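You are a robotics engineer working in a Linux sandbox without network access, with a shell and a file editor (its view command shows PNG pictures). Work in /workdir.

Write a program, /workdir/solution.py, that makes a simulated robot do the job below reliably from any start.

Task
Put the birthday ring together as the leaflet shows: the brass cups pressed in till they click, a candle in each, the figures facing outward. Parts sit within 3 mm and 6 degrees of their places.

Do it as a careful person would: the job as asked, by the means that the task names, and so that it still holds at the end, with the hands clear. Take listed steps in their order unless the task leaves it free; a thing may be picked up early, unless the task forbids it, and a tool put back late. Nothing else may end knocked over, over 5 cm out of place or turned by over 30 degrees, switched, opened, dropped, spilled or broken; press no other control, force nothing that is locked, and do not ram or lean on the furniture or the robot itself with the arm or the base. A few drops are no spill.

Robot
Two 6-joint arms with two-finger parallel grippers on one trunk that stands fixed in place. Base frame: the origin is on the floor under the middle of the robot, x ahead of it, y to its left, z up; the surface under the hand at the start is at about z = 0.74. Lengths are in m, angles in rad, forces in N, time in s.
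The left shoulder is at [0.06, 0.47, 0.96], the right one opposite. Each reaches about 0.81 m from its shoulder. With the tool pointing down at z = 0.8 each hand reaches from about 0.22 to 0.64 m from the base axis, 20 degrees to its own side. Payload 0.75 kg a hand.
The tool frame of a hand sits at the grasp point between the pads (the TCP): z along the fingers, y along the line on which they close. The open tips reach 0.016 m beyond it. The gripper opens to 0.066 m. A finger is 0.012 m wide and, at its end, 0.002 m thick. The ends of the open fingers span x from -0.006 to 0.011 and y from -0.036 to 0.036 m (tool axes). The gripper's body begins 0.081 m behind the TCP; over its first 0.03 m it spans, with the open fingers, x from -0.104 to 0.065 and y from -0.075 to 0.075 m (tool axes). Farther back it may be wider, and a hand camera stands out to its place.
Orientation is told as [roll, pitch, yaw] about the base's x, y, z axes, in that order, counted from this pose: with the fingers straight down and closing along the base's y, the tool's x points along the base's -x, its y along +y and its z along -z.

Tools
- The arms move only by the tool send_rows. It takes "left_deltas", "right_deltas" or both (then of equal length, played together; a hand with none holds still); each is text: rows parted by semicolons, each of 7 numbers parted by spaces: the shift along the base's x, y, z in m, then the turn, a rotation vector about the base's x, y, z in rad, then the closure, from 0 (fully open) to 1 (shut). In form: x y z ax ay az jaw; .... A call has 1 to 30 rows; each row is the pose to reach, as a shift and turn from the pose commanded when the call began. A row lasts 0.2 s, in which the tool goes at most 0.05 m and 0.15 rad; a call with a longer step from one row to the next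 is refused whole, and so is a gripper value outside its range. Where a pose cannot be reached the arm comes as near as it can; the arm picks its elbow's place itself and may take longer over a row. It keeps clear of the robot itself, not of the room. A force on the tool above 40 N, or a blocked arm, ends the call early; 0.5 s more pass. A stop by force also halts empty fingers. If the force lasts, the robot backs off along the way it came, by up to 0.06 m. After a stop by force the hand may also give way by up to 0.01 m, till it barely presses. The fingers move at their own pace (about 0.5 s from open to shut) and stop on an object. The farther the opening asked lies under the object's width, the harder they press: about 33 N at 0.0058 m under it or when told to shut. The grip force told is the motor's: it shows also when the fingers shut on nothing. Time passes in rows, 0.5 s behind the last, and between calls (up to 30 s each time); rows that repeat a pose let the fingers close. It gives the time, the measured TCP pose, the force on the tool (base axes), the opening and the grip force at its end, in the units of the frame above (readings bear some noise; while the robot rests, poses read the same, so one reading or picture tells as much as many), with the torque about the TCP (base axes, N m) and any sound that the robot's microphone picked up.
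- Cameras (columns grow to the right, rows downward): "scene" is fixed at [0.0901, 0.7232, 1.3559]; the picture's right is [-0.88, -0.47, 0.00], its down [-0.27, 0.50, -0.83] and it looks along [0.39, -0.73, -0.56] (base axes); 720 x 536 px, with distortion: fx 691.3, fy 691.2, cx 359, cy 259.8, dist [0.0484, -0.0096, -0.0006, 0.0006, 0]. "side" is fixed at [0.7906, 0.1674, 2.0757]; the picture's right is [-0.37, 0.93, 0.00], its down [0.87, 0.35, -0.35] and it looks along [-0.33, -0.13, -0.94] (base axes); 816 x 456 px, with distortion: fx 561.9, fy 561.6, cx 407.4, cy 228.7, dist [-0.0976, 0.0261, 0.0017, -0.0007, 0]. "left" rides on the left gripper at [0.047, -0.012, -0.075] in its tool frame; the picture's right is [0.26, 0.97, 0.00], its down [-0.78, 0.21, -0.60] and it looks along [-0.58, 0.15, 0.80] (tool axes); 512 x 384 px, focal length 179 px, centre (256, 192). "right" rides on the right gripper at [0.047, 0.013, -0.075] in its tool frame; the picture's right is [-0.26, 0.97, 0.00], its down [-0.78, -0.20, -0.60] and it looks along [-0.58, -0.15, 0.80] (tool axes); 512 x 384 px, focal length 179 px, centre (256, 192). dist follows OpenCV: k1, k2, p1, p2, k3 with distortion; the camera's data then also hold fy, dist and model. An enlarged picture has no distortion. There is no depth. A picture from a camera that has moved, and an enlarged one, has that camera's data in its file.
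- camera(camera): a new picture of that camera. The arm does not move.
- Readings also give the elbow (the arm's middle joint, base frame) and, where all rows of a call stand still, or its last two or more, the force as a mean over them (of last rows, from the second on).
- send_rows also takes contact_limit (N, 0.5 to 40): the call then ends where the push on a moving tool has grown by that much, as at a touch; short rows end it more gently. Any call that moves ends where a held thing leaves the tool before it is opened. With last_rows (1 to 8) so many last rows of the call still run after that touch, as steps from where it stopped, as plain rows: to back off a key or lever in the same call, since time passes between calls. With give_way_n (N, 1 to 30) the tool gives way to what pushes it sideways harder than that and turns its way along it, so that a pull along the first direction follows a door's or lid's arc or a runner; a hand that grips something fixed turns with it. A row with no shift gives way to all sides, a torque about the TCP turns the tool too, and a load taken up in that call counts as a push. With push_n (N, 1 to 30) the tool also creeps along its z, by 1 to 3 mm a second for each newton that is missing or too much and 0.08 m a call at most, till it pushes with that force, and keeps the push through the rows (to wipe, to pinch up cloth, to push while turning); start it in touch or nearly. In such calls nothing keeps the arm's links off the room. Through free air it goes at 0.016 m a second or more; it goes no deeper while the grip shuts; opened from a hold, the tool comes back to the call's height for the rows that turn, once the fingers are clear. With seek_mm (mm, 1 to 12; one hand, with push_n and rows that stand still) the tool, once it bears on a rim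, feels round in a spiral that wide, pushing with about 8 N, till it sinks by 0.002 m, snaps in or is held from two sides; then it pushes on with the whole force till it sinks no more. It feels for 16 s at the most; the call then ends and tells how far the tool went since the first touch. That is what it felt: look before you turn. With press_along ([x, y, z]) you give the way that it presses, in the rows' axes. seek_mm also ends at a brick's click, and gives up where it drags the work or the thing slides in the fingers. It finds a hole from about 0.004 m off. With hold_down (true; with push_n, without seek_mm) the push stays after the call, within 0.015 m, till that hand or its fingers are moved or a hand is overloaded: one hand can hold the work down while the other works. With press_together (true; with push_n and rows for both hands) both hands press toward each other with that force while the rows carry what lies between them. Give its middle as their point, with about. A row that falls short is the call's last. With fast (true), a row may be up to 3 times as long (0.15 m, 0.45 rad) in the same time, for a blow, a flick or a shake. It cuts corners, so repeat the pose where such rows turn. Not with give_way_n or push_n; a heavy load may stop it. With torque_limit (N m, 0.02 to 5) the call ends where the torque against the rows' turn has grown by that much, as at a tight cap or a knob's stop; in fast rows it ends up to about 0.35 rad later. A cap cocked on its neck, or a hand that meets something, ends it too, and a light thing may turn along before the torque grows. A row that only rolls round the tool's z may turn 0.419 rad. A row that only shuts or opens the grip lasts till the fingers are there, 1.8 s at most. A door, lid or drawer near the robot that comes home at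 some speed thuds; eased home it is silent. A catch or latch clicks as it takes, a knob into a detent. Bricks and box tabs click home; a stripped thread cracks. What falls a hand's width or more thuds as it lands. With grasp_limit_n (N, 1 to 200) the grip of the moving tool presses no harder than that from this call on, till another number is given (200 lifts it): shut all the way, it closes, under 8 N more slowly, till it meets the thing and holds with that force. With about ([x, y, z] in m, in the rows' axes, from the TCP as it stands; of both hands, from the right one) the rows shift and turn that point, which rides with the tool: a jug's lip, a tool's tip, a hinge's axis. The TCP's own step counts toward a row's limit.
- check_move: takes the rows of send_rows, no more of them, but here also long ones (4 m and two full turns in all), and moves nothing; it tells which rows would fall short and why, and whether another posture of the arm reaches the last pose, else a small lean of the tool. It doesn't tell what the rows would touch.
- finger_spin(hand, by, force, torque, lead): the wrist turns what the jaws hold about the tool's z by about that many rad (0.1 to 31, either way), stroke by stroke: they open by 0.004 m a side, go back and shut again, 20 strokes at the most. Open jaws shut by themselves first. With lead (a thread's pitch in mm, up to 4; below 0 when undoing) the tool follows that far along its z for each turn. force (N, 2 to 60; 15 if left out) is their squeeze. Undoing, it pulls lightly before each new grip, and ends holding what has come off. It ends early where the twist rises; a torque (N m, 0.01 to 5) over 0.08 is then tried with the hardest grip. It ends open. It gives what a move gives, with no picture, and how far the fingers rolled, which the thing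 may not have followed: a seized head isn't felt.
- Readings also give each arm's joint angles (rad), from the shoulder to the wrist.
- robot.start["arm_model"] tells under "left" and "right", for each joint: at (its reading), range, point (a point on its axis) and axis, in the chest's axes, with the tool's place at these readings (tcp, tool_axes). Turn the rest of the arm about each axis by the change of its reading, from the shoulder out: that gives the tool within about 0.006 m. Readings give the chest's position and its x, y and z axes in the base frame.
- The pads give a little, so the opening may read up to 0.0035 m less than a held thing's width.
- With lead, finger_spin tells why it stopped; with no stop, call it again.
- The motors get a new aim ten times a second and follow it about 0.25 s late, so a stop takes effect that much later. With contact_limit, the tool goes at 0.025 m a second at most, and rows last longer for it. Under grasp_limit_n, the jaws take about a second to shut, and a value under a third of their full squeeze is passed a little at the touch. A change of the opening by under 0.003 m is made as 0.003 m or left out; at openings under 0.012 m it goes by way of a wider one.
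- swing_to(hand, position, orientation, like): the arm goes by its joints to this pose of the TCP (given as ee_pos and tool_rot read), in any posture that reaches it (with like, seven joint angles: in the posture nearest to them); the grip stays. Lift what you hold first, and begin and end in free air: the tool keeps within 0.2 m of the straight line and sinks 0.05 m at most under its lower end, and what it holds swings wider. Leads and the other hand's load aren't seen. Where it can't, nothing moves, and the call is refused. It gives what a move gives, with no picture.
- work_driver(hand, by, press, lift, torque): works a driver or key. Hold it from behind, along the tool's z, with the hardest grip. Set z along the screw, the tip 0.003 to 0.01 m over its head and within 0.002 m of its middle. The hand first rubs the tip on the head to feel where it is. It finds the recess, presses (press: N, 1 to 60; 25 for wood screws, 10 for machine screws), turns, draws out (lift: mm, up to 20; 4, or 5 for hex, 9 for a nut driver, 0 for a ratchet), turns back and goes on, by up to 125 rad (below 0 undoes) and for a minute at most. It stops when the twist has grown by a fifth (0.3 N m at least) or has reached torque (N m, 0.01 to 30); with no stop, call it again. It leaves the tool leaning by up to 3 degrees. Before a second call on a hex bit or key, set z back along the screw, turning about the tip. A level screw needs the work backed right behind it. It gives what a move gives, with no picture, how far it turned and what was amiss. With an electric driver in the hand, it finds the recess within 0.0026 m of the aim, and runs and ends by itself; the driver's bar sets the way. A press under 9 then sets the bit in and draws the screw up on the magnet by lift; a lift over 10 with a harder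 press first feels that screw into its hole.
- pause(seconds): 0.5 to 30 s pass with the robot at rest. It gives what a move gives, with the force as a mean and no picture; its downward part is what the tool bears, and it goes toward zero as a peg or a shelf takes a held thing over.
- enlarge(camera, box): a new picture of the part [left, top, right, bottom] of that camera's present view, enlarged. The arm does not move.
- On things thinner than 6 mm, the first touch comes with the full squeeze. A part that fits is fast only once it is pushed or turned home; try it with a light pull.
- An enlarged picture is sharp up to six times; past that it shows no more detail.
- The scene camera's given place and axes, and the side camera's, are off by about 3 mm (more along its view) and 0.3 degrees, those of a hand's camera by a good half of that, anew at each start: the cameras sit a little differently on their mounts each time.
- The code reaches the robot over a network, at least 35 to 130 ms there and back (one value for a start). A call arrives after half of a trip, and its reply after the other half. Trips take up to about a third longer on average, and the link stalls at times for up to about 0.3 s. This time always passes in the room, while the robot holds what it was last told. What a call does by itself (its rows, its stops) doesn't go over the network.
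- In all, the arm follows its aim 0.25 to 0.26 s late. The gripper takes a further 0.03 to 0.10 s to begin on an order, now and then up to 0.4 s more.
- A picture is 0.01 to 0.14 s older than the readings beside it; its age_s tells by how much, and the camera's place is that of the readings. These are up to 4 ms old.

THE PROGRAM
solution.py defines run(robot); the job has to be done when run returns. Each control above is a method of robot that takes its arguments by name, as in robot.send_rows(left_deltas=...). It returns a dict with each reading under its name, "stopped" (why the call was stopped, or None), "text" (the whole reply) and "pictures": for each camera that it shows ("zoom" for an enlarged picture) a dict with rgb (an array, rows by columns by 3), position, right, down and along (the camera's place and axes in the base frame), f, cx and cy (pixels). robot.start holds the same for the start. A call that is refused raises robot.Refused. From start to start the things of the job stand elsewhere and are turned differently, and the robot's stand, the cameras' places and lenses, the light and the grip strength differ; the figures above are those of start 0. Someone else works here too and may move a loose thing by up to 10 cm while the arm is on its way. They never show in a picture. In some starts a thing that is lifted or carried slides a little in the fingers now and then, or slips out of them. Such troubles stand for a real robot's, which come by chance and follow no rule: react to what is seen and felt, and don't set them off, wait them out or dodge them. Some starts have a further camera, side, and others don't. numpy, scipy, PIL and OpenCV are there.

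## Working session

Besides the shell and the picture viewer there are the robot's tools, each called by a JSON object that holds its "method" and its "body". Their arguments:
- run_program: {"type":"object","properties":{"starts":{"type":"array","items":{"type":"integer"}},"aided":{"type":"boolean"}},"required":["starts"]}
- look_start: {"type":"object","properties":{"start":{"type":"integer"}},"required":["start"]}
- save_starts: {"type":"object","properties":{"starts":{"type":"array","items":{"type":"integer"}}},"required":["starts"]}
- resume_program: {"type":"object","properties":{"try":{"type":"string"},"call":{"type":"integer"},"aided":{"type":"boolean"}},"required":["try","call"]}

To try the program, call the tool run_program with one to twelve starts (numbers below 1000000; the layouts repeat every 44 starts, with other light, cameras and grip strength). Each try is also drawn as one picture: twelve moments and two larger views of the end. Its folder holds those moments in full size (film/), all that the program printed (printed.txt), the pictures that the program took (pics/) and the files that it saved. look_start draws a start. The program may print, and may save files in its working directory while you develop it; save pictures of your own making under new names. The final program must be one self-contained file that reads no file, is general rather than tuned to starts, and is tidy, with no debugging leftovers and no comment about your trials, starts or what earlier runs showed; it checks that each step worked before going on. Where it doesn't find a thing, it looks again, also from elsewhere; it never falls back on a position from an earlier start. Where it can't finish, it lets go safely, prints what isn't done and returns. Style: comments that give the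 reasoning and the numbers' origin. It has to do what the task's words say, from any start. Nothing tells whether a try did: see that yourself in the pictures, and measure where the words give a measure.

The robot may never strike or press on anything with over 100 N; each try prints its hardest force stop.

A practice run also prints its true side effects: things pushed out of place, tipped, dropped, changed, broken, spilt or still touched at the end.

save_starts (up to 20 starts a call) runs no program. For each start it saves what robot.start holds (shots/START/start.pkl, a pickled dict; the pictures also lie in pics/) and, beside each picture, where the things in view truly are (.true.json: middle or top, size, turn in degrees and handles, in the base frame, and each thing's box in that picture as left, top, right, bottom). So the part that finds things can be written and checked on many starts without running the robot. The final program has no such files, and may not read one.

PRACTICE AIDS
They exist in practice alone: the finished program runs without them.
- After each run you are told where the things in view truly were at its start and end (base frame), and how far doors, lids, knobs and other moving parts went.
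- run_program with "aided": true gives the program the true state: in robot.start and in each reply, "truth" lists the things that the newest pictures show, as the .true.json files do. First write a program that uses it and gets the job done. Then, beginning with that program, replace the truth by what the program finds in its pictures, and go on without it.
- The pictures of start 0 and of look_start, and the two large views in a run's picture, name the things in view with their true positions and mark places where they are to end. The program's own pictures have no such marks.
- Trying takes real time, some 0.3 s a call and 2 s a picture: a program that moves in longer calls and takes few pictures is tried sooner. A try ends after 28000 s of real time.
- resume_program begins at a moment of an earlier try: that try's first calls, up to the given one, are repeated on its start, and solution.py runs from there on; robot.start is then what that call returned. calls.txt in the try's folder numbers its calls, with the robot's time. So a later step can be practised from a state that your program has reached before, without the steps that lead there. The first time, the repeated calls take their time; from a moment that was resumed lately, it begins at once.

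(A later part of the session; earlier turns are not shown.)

View /tmp/m.png

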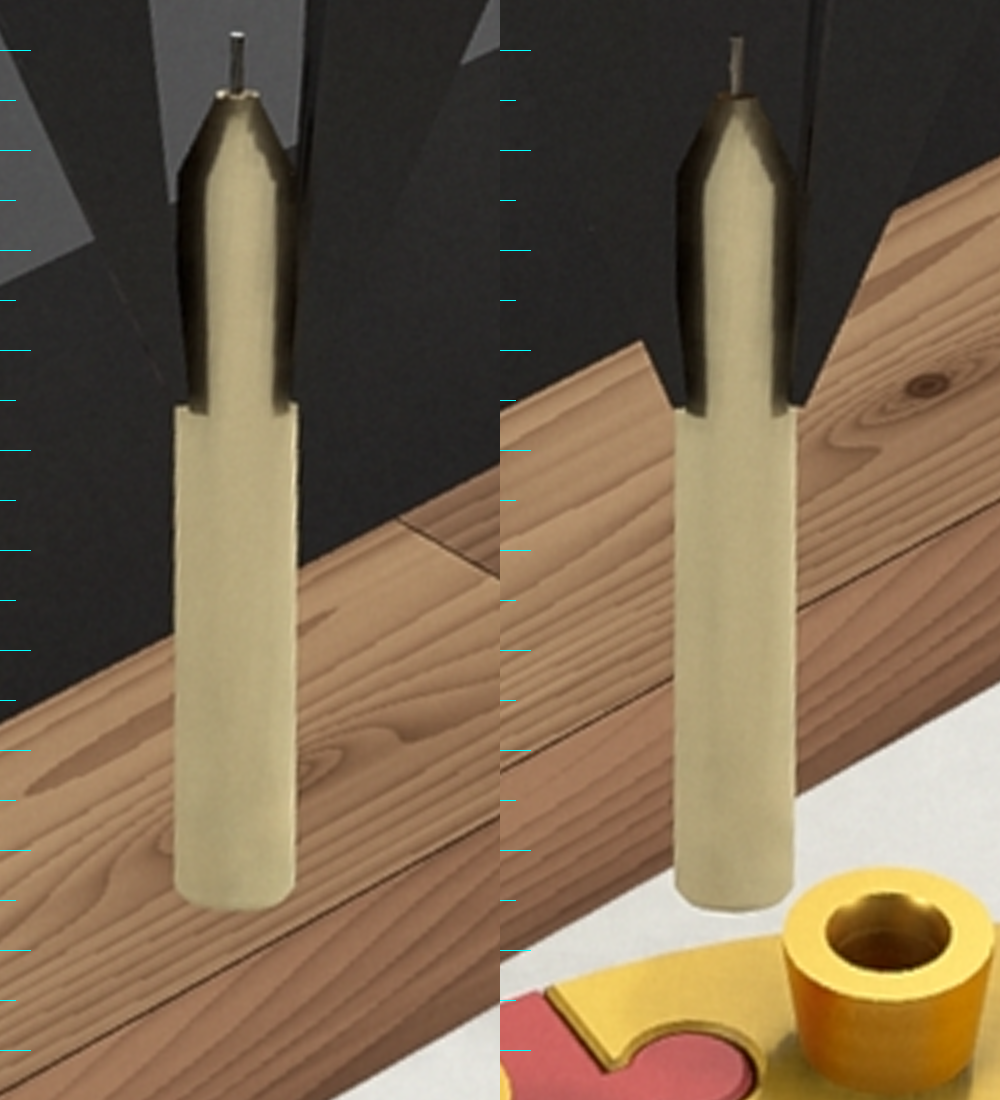

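```bash
cd /workdir; cat > tools/ctx.sh <<'E'
#!/bin/bash
# ctx.sh RUN PATTERN BEFORE AFTER [NTH]
f=/workdir/runs/$1/log.txt; n=$(grep -n -- "$2" $f | sed -n "${5:-1}p" | cut -d: -f1); a=$((n-$3)); [ $a -lt 1 ] && a=1; echo "--- $1"; sed -n "$a,$((n+$4))p" $f | cut -c1-165
E
chmod +x tools/ctx.sh; tools/ctx.sh 026_start0 '>> 78' 5 30 | grep -v PRINT; tools/ctx.sh 026_start0 'no hand can' 8 1;  tools/ctx.sh 026_start0 'cannot be reached' 3 4; tools/ctx.sh 026_start2 'cup is not where' 4 5;  tools/ctx.sh 026_start3 'cup is not where' 4 5
```

```text
--- 026_start0
  pick yellow left lean -8 w 44.0 final False [330.7 -32.5] -> [275. 365.] elbow 1.11 2.56 
   fit o1 yellow 0.95/329 [-0.7  1.4 -0.  -0.3  0.1 -3. ]
   fit o2 yellow 0.98/287 [ 0.1 -0.2 -0.5 -1.2 -4.4  2.8]
  picked w 44.8 held off [ 0.5  0.  -1.  -4.3 -2.3 -2.2]
   fit o3 yellow 0.99/282 [-0.2  0.1  0.1  1.3  4.3  4.2]
    >> 78 send_rows stopped in row 2 (left hand): the force on the tool passed its limit at 50 N (the readings are from after the stop); the commanded pose is now th
   sink 3 calls, to seat 2.4 went [ 0.4 -1.4 -4.2 -9.4 -1.1 -5.8] F [-3.9, 0.9, 4.0]
GIVE UP holds True w 44.8
   dip 2 calls [-0.6  1.4 -5.7 11.4  6.8  4.7] F [-13.1, 23.1, 2.4]
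   sink 2 calls, to seat 9.3 went [ 0.6 -1.2 -9.5 -6.1 -5.1 -1. ] F [-4.1, 7.0, 13.8]
STEP call 88 t 171 the blue quarter ring [356.  -4.] 180
  pick yellow left lean -8 w 44.0 final False [329.8 -31.2] -> [275. 365.] elbow 1.12 2.56 
   fit o4 yellow 0.97/313 [ -1.1   5.2  -0.   -0.4   0.1 -97. ]
  replan
STEP call 90 t 175 the blue quarter ring [356.  -4.] 180
  pick yellow left lean -8 w 44.0 final False [328.7 -26. ] -> [275. 365.] elbow 1.15 2.56 
   fit o5 yellow 0.95/317 [-0.4  0.5 -0.  -0.3  0.1  0.8]
   fit o6 yellow 0.95/295 [-0.1  0.1  0.8 -2.  -4.9 -3.2]
  picked w 44.8 held off [ 0.2 -0.1 -2.6 -4.  -2.8  3.8]
   fit o7 yellow 0.99/290 [-0.1  0.1  0.1  0.8  0.9  2.4]
    >> 102 send_rows stopped in row 2 (left hand): the force on the tool passed its limit at 41 N (the readings are from after the stop); the commanded pose is now t
   sink 3 calls, to seat 3.5 went [ 0.7 -1.2 -3.5 -5.3 -1.8 16.2] F [1.7, 0.3, 2.8]
GIVE UP holds True w 44.8
   dip 3 calls [ 0.2  0.3 -2.3  3.3 -0.8 -1.1] F [-0.4, -0.4, 4.7]
   sink 3 calls, to seat 12.7 went [  1.6  -2.  -12.7 -11.3  -8.    0.3] F [-1.7, 3.7, 13.0]
STEP call 114 t 216 the blue quarter ring [356.  -4.] 180
  pick yellow left lean -8 w 44.0 final False [328.2 -25.8] -> [275. 365.] elbow 1.16 2.56 
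   fit o8 yellow 0.93/330 [  1.5   1.1  -0.   -0.3   0.1 -50.8]
   fit o9 yellow 0.96/298 [-0.   0.2  0.7  8.7 -5.7 -6.2]
  picked w 44.8 held off [ 1.1 -0.   0.2 -5.7  8.   7.1]
   fit o10 yellow 0.99/300 [-0.2  0.1  0.2  1.5  3.6  2.7]
   sink 2 calls, to seat 3.7 went [ 0.3 -0.3 -7.  -1.7 -2.7  1.2] F [-10.2, 7.3, 37.7]
    >> 127 send_rows stopped in row 1 (left hand): the force on the tool passed its limit at 40 N (the readings are from after the stop); the commanded pose is now t
   fit o11 yellow 0.95/316 [ 0.7  0.6 -0.  -0.4  0.2 -1.7]
--- 026_start0
   fit o61 yellow 0.98/110 [ 0.6  0.9  0.   0.1 -0.  -6.5] cup 0.95/95 [-0.5 -0.3 -0.4  7.4  0.3 -0.3]
  misfit a cup in the yellow quarter 1.6 mm 2.3 deg
STEP call 372 t 599 a cup in the yellow quarter ring [361.4  -7.9] -180
   fit o62 yellow 0.96/171 [-1.2  1.2  0.  -0.  -0.   4.3]
   dip 5 calls [-0.4  0.8 -3.2 14.8 10.  -2. ] F [-12.0, 16.5, 3.7]
    >> 383 send_rows heard: snap
   press 32.0 clicked True [ 0.2  0.3 -1.   6.1  1.6  0.1]
STEP call 384 t 628 a cup in the red quarter ring [360.2  -6.7] -180
PRINT Looking again, since no hand can bring the cup to its place.
   find blue 18 [90 78 0.364,-0.093] [51 28 0.300,-0.062]
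--- 026_start0
STEP call 476 t 800 a candle in the blue quarter ring [363.4  -9.7] 180
  pick candle right lean 24 w 12.0 final True [ 564.5 -108.4] -> [332.  -85.4] elbow 0.93 1.15 
   fit o69 candle 1.00/46 [-1.5 -1.1  0.1 -3.   0.7 -0.5]
PRINT Looking again, since the candle cannot be reached by the fingers.
GIVE UP holds False w 25.6
FIND AGAIN candle call 485
   find candle 3 [99 81 0.564,-0.110] [74 82 0.565,-0.149] [74 38 0.550,-0.126] [99 27 0.567,-0.191] [75 28 0.549,-0.230] [62 25 0.545,-0.098 L]
  misfit the green quarter 0.2 mm 0.5 deg
--- 026_start2
   fit o15 cup 1.00/139 [ 0.1  0.  -0.   2.9 -2.  -0.2]
   sink 2 calls, to seat 2.8 went [ 1.7 -0.6 -4.  -3.8 -6.2  0.5] F [-11.3, 6.6, 16.3]
   fit o16 cup 0.47/148 [-0.9 -0.1 -0.   0.   0.1  4.2]
   fit o17 cup 0.38/156 [ 0.5 -1.8 -0.  -0.   0.  -4.1]
PRINT Looking again, since the cup is not where it was.
GIVE UP holds False w 38.699999999999996
FIND AGAIN cup call 130
   find cup 3 [99 68 0.425,0.274] [91 41 0.609,0.068 L] [99 35 0.510,0.459 L] [86 38 0.593,0.111 L] [99 32 0.502,0.436 L] [76 28 0.505,0.449 L]
STEP call 143 t 253 the blue quarter ring [308.  32.] 150
  pick blue left lean -8 w 44.0 final True [476.8  68.3] -> [267. -39.] elbow 0.93 1.23 
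--- 026_start3
STEP call 78 t 148 the blue quarter ring [356. -52.] 0
  pick cup right lean 0 w 25.0 final False [286.5 -95.4] -> [ 485. -160.] elbow 1.71 1.22 
   fit o5 cup 0.00/149 [0. 0. 0. 0. 0. 0.]
   fit o6 cup 0.00/147 [-0.9 -4.2 -0.   0.  -0.   0.2]
PRINT Looking again, since the cup is not where it was.
GIVE UP holds False w 39.0
FIND AGAIN cup call 83
   find cup 3 [92 81 0.329,-0.147 L] [46 29 0.329,-0.150 L] [50 20 0.400,-0.020 L] [52 16 0.402,-0.027 L]
STEP call 93 t 179 the blue quarter ring [356. -52.] 0
  pick cup right lean 40 w 25.0 final False [ 329.2 -146.8] -> [275.  80.] elbow 2.13 1.46 LYING
```

```bash
cd /workdir; tools/ctx.sh 026_start4 'blue quarter is not where' 12 22;  tools/ctx.sh 026_start4 'cannot be made out' 6 6; tools/ctx.sh 026_start4 'cup does not go' 28 0 | grep -v '  fit.*cup'
```

```text
--- 026_start4
   fit o8 blue 0.97/208 [-0.1  0.3 -0.  -0.1  0.   4. ]
STEP call 97 t 176 the green quarter ring [357.7 -15. ] -150
  pick green left lean -8 w 44.0 final True [466. 193.] -> [428.5  26.3] elbow 1.23 1.33 
   fit o9 green 0.90/325 [-0.9  1.2 -0.  -0.1  0.1 -0.7]
   fit o10 green 0.93/255 [ -0.3   0.1   0.7  -2.2  -2.9 -15.6]
  picked w 44.9 held off [-1.8 -0.3 -0.4 -1.2  1.1 16. ]
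   fit o11 blue 0.89/157 [-1.7  3.  -0.   0.  -0.2  6. ]
   fit o12 green 0.95/258 [-0.1 -0.2  0.  -2.6  1.8 -6.5]
   dip 5 calls [-1.6  2.3 -5.  11.6 10.   0.5] F [-12.7, 14.7, 3.0]
   sink 3 calls, to seat 12.9 went [  0.8  -1.8 -14.4  -9.6  -6.8   0.3] F [-9.2, 8.6, 10.5]
   fit o13 blue 0.25/3 [-0.7 -0.5 -0.  -0.   0.   2.3] green 0.96/274 [ 0.   0.7 -0.   0.1 -0.  -2.2]
   fit o14 blue 0.25/3 [-1.2 -0.9 -0.  -0.   0.   0.4] green 0.96/274 [-0.1  0.8 -0.   0.1 -0.  -1.9]
PRINT Looking again, since the blue quarter is not where it was.
GIVE UP holds False w 58.0
FIND AGAIN blue quarter call 127
   find blue 3 [99 63 0.399,-0.085] [56 14 0.444,-0.039]
STEP call 137 t 241 the green quarter ring [356.8 -14.9] -149
  pick green left lean -16 w 44.0 final False [426.2  29.5] -> [515. 185.] elbow 1.51 1.70 
   fit o15 green 0.94/341 [-0.1  1.1 -0.   0.1  0.1 -2.8]
   fit o16 green 0.82/250 [ -0.9   0.   -1.   13.3  32.5 -12.3]
  picked w 44.9 held off [ 0.3 -0.5 -0.2  8.7 34.6 10.6]
   fit o17 green 0.87/250 [-0.  -0.1  0.  -1.   0.7 -2. ]
   sink 1 calls, to seat 1.3 went [ 1.6 -0.5 -1.4 -1.1 -8.9 -1.8] F [-7.7, 3.8, 14.3]
   fit o18 green 0.93/327 [  1.3   0.   -0.    0.1   0.2 -11.6]
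STEP call 153 t 270 the green quarter ring [356.8 -14.9] -149
  pick green left lean -16 w 44.0 final True [516.9 183.2] -> [427.1  27.3] elbow 1.68 1.49 
   fit o19 green 0.94/329 [ 0.3 -0.1  0.  -0.   0.1  1.6]
   fit o20 green 0.90/261 [-0.2  0.5  0.1 -0.  -0.2 -0.7]
  picked w 44.9 held off [ 1.5  0.4 -0.   0.1 -0.2  0.7]
   fit o21 blue 0.96/147 [-3.   1.9 -0.  -0.3 -0.2 -6.8]
   fit o22 green 0.90/259 [ 0.   0.  -0.1 -2.3  2.3  0.1]
   dip 4 calls [-1.   2.2 -5.3  8.3  9.6  0.4] F [-6.0, 7.6, 4.6]
   sink 3 calls, to seat 12.3 went [  1.5  -2.7 -12.5 -12.   -8.5  -5.4] F [-11.2, 13.2, 15.0]
   fit o23 blue 0.08/1 [-0.3 -0.3 -0.   0.  -0.  -3.6] green 0.96/274 [ 0.2 -0.6 -0.   0.1  0.   8.1]
   fit o24 blue 0.08/1 [-0.5 -0.5 -0.   0.  -0.  -0.9] green 0.97/272 [ 0.2 -0.8 -0.   0.1  0.   7.9]
--- 026_start4
   fit o86 yellow 0.57/295 [   2.8    1.7   -0.5   74.5 -123.3  -19.7]
   dip 2 calls [ 0.2  0.2  0.  -0.6 -6.  -0.8] F [-5.0, 6.5, 6.5]
   sink 2 calls, to seat 16.6 went [-0.5 -1.1 -6.   0.9 -1.6 -3.3] F [-9.3, 13.6, 17.4]
   fit o87 green 0.86/134 [ 0.5 -0.2 -0.   0.1 -0.2  0.9]
   fit o88 yellow 0.54/278 [  1.5   0.8  -0.5  39.1 -65.4   2.2]
   fit o89 yellow 0.53/276 [  2.2   1.4  -0.6  38.  -64.8  -7.1]
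PRINT Looking again, since the yellow quarter cannot be made out in the fingers.
GIVE UP holds True w 43.9
   dip 6 calls [  0.4   0.5  -2.8  -2.8   6.9 -10. ] F [-0.1, -0.5, 3.3]
   sink 3 calls, to seat 12.2 went [ -0.2  -1.  -11.4  -2.6  -1.3   3.1] F [-9.2, 17.0, 15.8]
  misfit the green quarter 0.6 mm 1.2 deg
STEP call 496 t 763 the yellow quarter ring [358.8 -15.3] -149
  pick yellow left lean 0 w 44.0 final True [318.1  21.5] -> [319.4  58.2] elbow 1.28 1.48 
--- 026_start4
   dip 3 calls [ 0.7  0.3 -1.3  2.   0.2  5.2] F [-7.3, -8.0, 2.9]
    >> 643 send_rows heard: snap
   press 26.0 clicked True [-0.7 -0.3 -1.9 -2.9  2.5 -2.3]
STEP call 644 t 955 a cup in the green quarter ring [362.9 -18.8] -150
  pick cup right lean 24 w 25.0 final True [ 424.5 -195.4] -> [413.5  47.3] elbow 1.17 1.12 
  picked w 23.8 held off [ 1.  -0.   0.9 -0.1 -0.2 -0.1]
   fit o125 green 1.00/124 [  0.1  -1.1   0.    0.    0.  -14.8]
   dip 9 calls [-0.8 -1.9 -1.7 -3.6 12.3 -6.6] F [-12.2, -19.1, 4.5]
   sink 1 calls, to seat 7.3 went [ 1.2  1.2 -0.3  4.7 -5.2  1. ] F [-1.6, -2.2, 10.0]
   fit o127 green 0.99/126 [-0.2 -0.3  0.   0.   0.  -0.2]
   dip 3 calls [ 0.1 -1.  -1.6  1.6  3.3 -7.3] F [-6.2, -8.9, 7.2]
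   sink 1 calls, to seat 7.4 went [ 0.1  1.4 -2.   6.8 -3.3  4.8] F [-4.3, -6.9, 6.2]
   fit o129 green 1.00/119 [-0.1 -1.2  0.   0.   0.   8.5]
   dip 7 calls [ -1.    0.3  -2.1   6.1   8.1 -13.1] F [-4.2, -6.3, 6.7]
   sink 1 calls, to seat 6.9 went [ 1.4  1.1 -0.8  6.7 -6.8  6. ] F [-4.4, -7.4, 10.3]
   fit o131 green 1.00/117 [-0.2  0.5  0.   0.   0.  11.5]
   dip 2 calls [-0.3  0.2 -2.8 -1.1  1.7  0.4] F [-3.6, -4.5, 5.2]
   sink 1 calls, to seat 6.2 went [ 1.4  1.3 -0.7  5.9 -5.5  1.7] F [-7.8, -12.3, 10.9]
   fit o133 green 1.00/121 [-0.2  0.   0.   0.   0.  -0.6]
   dip 8 calls [-0.6 -0.3 -2.4 -3.1 12.5 10. ] F [-8.0, -11.8, 3.6]
   sink 1 calls, to seat 6.6 went [ 1.6  1.  -0.9  4.3 -6.4  2.8] F [-5.3, -8.8, 9.6]
PRINT Looking again, since the cup does not go in.
```

```bash
cd /workdir; ls; wc -l src/*.py
```

```text
calib.pkl
pics
runs
shots
solution.py
src
start0
tools
   116 src/a_geometry.py
   174 src/b_shapes.py
   320 src/c_vision.py
   295 src/d_arm.py
   235 src/e_finding.py
   128 src/f_table.py
   160 src/g_room.py
   264 src/h_world.py
   148 src/i_plan.py
   207 src/j_errand.py
   274 src/k_job.py
  2321 total
```

```bash
cd /workdir; cat src/a_geometry.py src/b_shapes.py
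```

```text
import contextlib

import cv2
import numpy as np
from scipy import ndimage

MM = 1e-3
DEG = np.pi / 180
TABLE = 0.74                       # height of the table top, from the robot's data sheet
UP = np.array([0.0, 0.0, 1.0])
DOWN = np.diag([-1.0, 1.0, -1.0])  # tool axes with the fingers straight down


# ---------------------------------------------------------------- poses

def turn(vector):
    """Rotation matrix of a rotation vector."""
    return cv2.Rodrigues(np.asarray(vector, float))[0]


def turn_vector(R):
    """Rotation vector of a rotation matrix."""
    axis = 0.5 * np.array([R[2, 1] - R[1, 2], R[0, 2] - R[2, 0], R[1, 0] - R[0, 1]])
    sine, cosine = np.linalg.norm(axis), 0.5 * (np.trace(R) - 1)
    if cosine < -0.99:
        return cv2.Rodrigues(np.ascontiguousarray(R))[0].ravel()
    return axis * (np.arctan2(sine, cosine) / sine if sine > 1e-12 else 1.0)


def rotation(angle, i, j):
    """Rotations from axis i toward axis j, for one angle or an array of them."""
    R = np.tile(np.eye(3), np.shape(angle) + (1, 1))
    R[..., i, i] = R[..., j, j] = np.cos(angle)
    R[..., j, i], R[..., i, j] = np.sin(angle), -np.sin(angle)
    return R


def rot_x(angle):
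    return rotation(angle, 1, 2)


def rot_y(angle):
    return rotation(angle, 2, 0)


def rot_z(angle):
    return rotation(angle, 0, 1)


def pose(R=None, p=(0, 0, 0)):
    T = np.eye(4)
    if R is not None:
        T[:3, :3] = R
    T[:3, 3] = p
    return T


def inverse(T):
    return pose(T[:3, :3].T, -T[:3, :3].T @ T[:3, 3])


def apply(T, points):
    if T.ndim > 2:
        return points @ T[:, :3, :3].swapaxes(1, 2) + T[:, None, :3, 3]
    return np.asarray(points) @ T[:3, :3].T + T[:3, 3]


def shifted(T, shift):
    return pose(T[:3, :3], T[:3, 3] + shift)


def nudged(T, step):
    """T moved by a shift and a turn about its own origin, both in base axes."""
    return pose(turn(step[3:]) @ T[:3, :3], T[:3, 3] + step[:3])


def difference(T, origin):
    """The step for which nudged(origin, step) is T."""
    return np.r_[T[:3, 3] - origin[:3, 3], turn_vector(T[:3, :3] @ origin[:3, :3].T)]


def flat(x, y, yaw=0.0, z=TABLE):
    return pose(rot_z(yaw), (x, y, z))


def yaw_of(T):
    return np.arctan2(T[1, 0], T[0, 0])


def lean_of(T):
    """Angle between a thing's own z axis and the vertical."""
    return np.arccos(np.clip(T[2, 2], -1, 1))


def wrap(angle):
    return (angle + np.pi) % (2 * np.pi) - np.pi


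def unit(v):
    return v / np.maximum(np.linalg.norm(v, axis=-1, keepdims=True), 1e-12)


def norm(v):
    return np.linalg.norm(v, axis=-1)


def cross(a, b):
    return np.stack([a[..., 1] * b[..., 2] - a[..., 2] * b[..., 1],
                     a[..., 2] * b[..., 0] - a[..., 0] * b[..., 2],
                     a[..., 0] * b[..., 1] - a[..., 1] * b[..., 0]], -1)


def aligning(a, b):
    """The smallest rotation that takes the direction a to the direction b."""
    axis = cross(a, b)
    return turn(unit(axis) * np.arctan2(norm(axis), a @ b))
from a_geometry import *


# ---------------------------------------------------------------- shapes of the parts
# All sizes were measured in enlarged pictures of the parts. A part's origin lies under its
# middle, with z up. A quarter has y outward and its knob at +x; a figure's front faces -y.

class Solid:
    """A closed surface through a stack of rings, each running counter-clockwise."""

    def __init__(self, rings, colour):
        self.colour = colour
        self.rings = a = np.asarray(rings, float) * MM
        b = np.roll(a, -1, 1)
        self.quads = np.stack([a[:-1], b[:-1], b[1:], a[1:]], 2)
        caps = [np.broadcast_to(sign * cross(a[i], b[i]).sum(0), a[:1].shape)
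                for i, sign in ((0, -1), (-1, 1))]
        self.normals = unit(np.concatenate([caps[0], cross(b[1:] - a[:-1], a[1:] - b[:-1]), caps[1]]))
        self.middles = np.concatenate([a[:1], self.quads.mean(2), a[-1:]])

    def facing(self, eye):
        return ((eye - self.middles) * self.normals).sum(-1) > 0

    def contour(self, eye):
        """The edges between faces turned to the eye and faces turned away, solid on the left."""
        front = self.facing(eye)
        a, b = self.rings, np.roll(self.rings, -1, 1)
        above, below = front[1:] & ~front[:-1], front[:-1] & ~front[1:]
        side, before = front[1:-1], np.roll(front[1:-1], 1, 1)
        rising, falling = before & ~side, side & ~before
        return (np.concatenate([a[above], b[below], a[:-1][rising], a[1:][falling]]),
                np.concatenate([b[above], a[below], a[1:][rising], a[:-1][falling]]))


def arc(x, y, radius, start, end, count):
    angle = np.linspace(start, end, count) * DEG
    return np.c_[x + radius * np.cos(angle), y + radius * np.sin(angle)]


def lathe(profile, colour):
    circle = arc(0, 0, 1, 0, 360, 33)[:-1]
    return Solid([np.c_[circle * r, np.full(len(circle), z)] for r, z in profile], colour)


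def plate(outline, colour):
    """A figure's plate: its outline in x and z, 12 mm thick."""
    x, z = np.asarray(outline, float).T
    return Solid([np.c_[x, np.full(len(x), y), z] for y in (6.0, -6.0)], colour)


RING_RADIUS = 82 * MM              # the circle through the holes; the ring is 44 mm wide
RING_HEIGHT = 18 * MM
HOLES = np.array([[side * RING_RADIUS * np.sin(22.5 * DEG),
                   RING_RADIUS * (np.cos(22.5 * DEG) - 1), RING_HEIGHT] for side in (1, -1)])
HOLE_RADIUS = 8.25 * MM
CHAMFER = 0.8 * MM                 # on the upper edges of a quarter and of its holes
NEXT_QUARTER = pose(rot_z(np.pi / 2), (-RING_RADIUS, -RING_RADIUS, 0))
KNOB = (rot_z(45 * DEG) @ [82, -9, 0] - [0, 82, 0]) * MM
SOCKET = apply(NEXT_QUARTER, KNOB)


def quarter_outline(inset, gap=0.2, knob=7.5, neck=4.5, socket=8.0, slot=5.0, reach=9.0):
    """Outline in mm, drawn in the first quadrant round the ring's centre and then turned."""
    outer, inner, end = 104 - inset, 60 + inset, gap + inset
    knob, neck, socket, slot = knob - inset, neck - inset, socket + inset, slot + inset
    a, b = np.arcsin(end / outer) / DEG, np.arcsin(end / inner) / DEG
    k, s = np.arcsin(neck / knob) / DEG, np.arcsin(slot / socket) / DEG
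    points = np.vstack([
        arc(0, 0, outer, a, 90 - a, 31), [[end, 82 + slot]],
        arc(reach, 82, socket, 180 - s, s - 180, 19), [[end, 82 - slot]],
        arc(0, 0, inner, 90 - b, b, 23), [[82 - neck, end]],
        arc(82, -reach, knob, 90 + k, 450 - k, 19), [[82 + neck, end]]])
    return points @ rot_z(45 * DEG)[:2, :2].T - [0, 82]


def quarter_solids(colour):
    return [Solid([np.c_[o, np.full(len(o), z)] for o, z in
                   ((quarter_outline(0), 0), (quarter_outline(0), 17.2), (quarter_outline(0.8), 18))],
                  colour)]


def heart_outline():
    t = np.linspace(2.4, -2.4, 37)
    return np.c_[20.8 * np.sin(t) ** 3,
                 32.5 + 1.3 * (13 * np.cos(t) - 5 * np.cos(2 * t) - 2 * np.cos(3 * t) - np.cos(4 * t))]


def flower_outline():
    petals = [arc(12.7 * np.cos(a * DEG), 35.6 + 12.7 * np.sin(a * DEG), 8.7, a - 77, a + 77, 9)[:-1]
              for a in (-30, 30, 90, 150, 210)]
    return np.vstack(petals + [[[-8.5, 20.9], [-6.5, 17], [6.5, 17]]])


FIVE_OUTLINE = np.array([
    (7, 16.5), (10, 19.5), (12, 25), (12.5, 32), (12, 40), (10, 45.5), (7, 48), (3, 48.8), (0, 48.3),
    (-2.2, 46.5), (-2.2, 52.6), (11, 52.6), (11, 62), (-11.7, 62), (-12, 36.5), (-2.3, 36.5),
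    (-2, 38.5), (0, 40.3), (2.2, 38), (2.2, 25.5), (0, 23.2), (-2.2, 25.5), (-2.3, 32), (-12.5, 32),
    (-12.3, 24), (-10.5, 19.5), (-7, 16.5)])
PEG = [(7, 0), (8, 1), (8, 11), (11, 11), (11, 14.5), (8, 17)]
CUP = [(7, 0), (8, 1), (8, 10), (10.5, 10), (12.5, 25)]
# How far each part goes into its hole, a candle into its cup, or a knob into its socket.
DEPTH = {"cup": 10 * MM, "candle": 13 * MM, "five": 11 * MM, "flower": 11 * MM, "heart": 11 * MM}
CUP_HEIGHT, CUP_RIM, CUP_MOUTH = 25 * MM, 12.5 * MM, 7.4 * MM
CANDLE = [(6, 0), (6, 68), (1.5, 75)]

# A finger's cross-sections in the tool frame: z, x from and to, and y from and to beyond half
# the opening. They were fitted to the fingers' silhouettes in the hand cameras' pictures.
FINGER = np.array([(-72, -18, 17, 12, 27), (-58, -24, 20, 7.7, 28), (-50, -25, 29.5, 6.6, 25),
                   (-42, -22, 23.5, 5.2, 23), (-34, -17.5, 18.5, 4.1, 23), (0, -7.7, 12.7, 1.1, 7.1),
                   (16, -1, 7.3, 0.1, 1)])
OPEN = 66 * MM


def finger_solids(width, sections=FINGER):
    solids = []
    for side in (1, -1):
        rings = []
        for z, x0, x1, *across in sections:
            y0, y1 = sorted(side * (width / 2 / MM + y) for y in across)
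            rings.append([(x0, y0, z), (x1, y0, z), (x1, y1, z), (x0, y1, z)])
        solids.append(Solid(rings, "dark"))
    return solids


SOLIDS = {colour: quarter_solids(colour) for colour in ("blue", "green", "yellow", "red")}
SOLIDS.update(cup=[lathe(CUP, "brass")], candle=[lathe(CANDLE, "wax")],
              five=[plate(FIVE_OUTLINE, "purple"), lathe(PEG, "wood")],
              flower=[plate(flower_outline(), "orange"), lathe(PEG, "wood")],
              heart=[plate(heart_outline(), "pink"), lathe(PEG, "wood")],
              fingertips=finger_solids(OPEN, FINGER[-3:]))
QUARTERS = ("blue", "green", "yellow", "red")
FIGURES = ("five", "flower", "heart")
DEPTH.update(dict.fromkeys(QUARTERS, RING_HEIGHT))


def points_within(outline, spacing):
    """A grid of points (mm) that lie well inside an outline."""
    contour = np.asarray(outline, np.float32)
    steps = np.arange(-30, 31) * float(spacing)
    return np.array([(u, v) for u in steps for v in steps
                     if cv2.pointPolygonTest(contour, (u, v), True) > 1.5])


def core_points(kind):
    """Points inside the coloured body of a part."""
    if kind in QUARTERS:
        return np.insert(points_within(quarter_outline(0), 8), 2, 10, axis=1) * MM
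    if kind == "candle":
        return np.outer(np.arange(15, 68, 4), UP) * MM
    if kind == "cup":
        section = points_within(CUP + [(-r, z) for r, z in CUP[::-1]], 4)
        return np.vstack([np.insert(section, axis, 0, axis=1) for axis in (0, 1)]) * MM
    return np.insert(points_within(SOLIDS[kind][0].rings[0][:, ::2] / MM, 5), 1, 0, axis=1) * MM


def corners(kind):
    return np.vstack([solid.rings.reshape(-1, 3) for solid in SOLIDS[kind]])


def resting_poses(kind, on_ring=False):
    """The ways in which a part can rest on the table, upright first, or also on and in the ring."""
    tips = {"cup": (0, 80, 180), "candle": (0, 90)}.get(kind, (0,) if kind in QUARTERS else (0, 97, -97))
    poses = [pose(rot_x(tip * DEG)) for tip in tips]
    poses = [shifted(T, UP * (TABLE - apply(T, corners(kind))[:, 2].min())) for T in poses]
    if on_ring and kind not in QUARTERS:
        seat = RING_HEIGHT - DEPTH[kind] + (CUP_HEIGHT - DEPTH["cup"]) * (kind == "candle")
        poses += [shifted(T, UP * RING_HEIGHT) for T in poses] + [shifted(poses[0], UP * seat)]
    if kind == "candle":
        poses[0][2, 3] += 5 * MM   # in its rack a candle stands on 5 mm of wood
    return poses


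COUNTS = dict.fromkeys(QUARTERS + FIGURES, 1) | {"cup": 5, "candle": 5}
CORES = {kind: core_points(kind) for kind in COUNTS}
```

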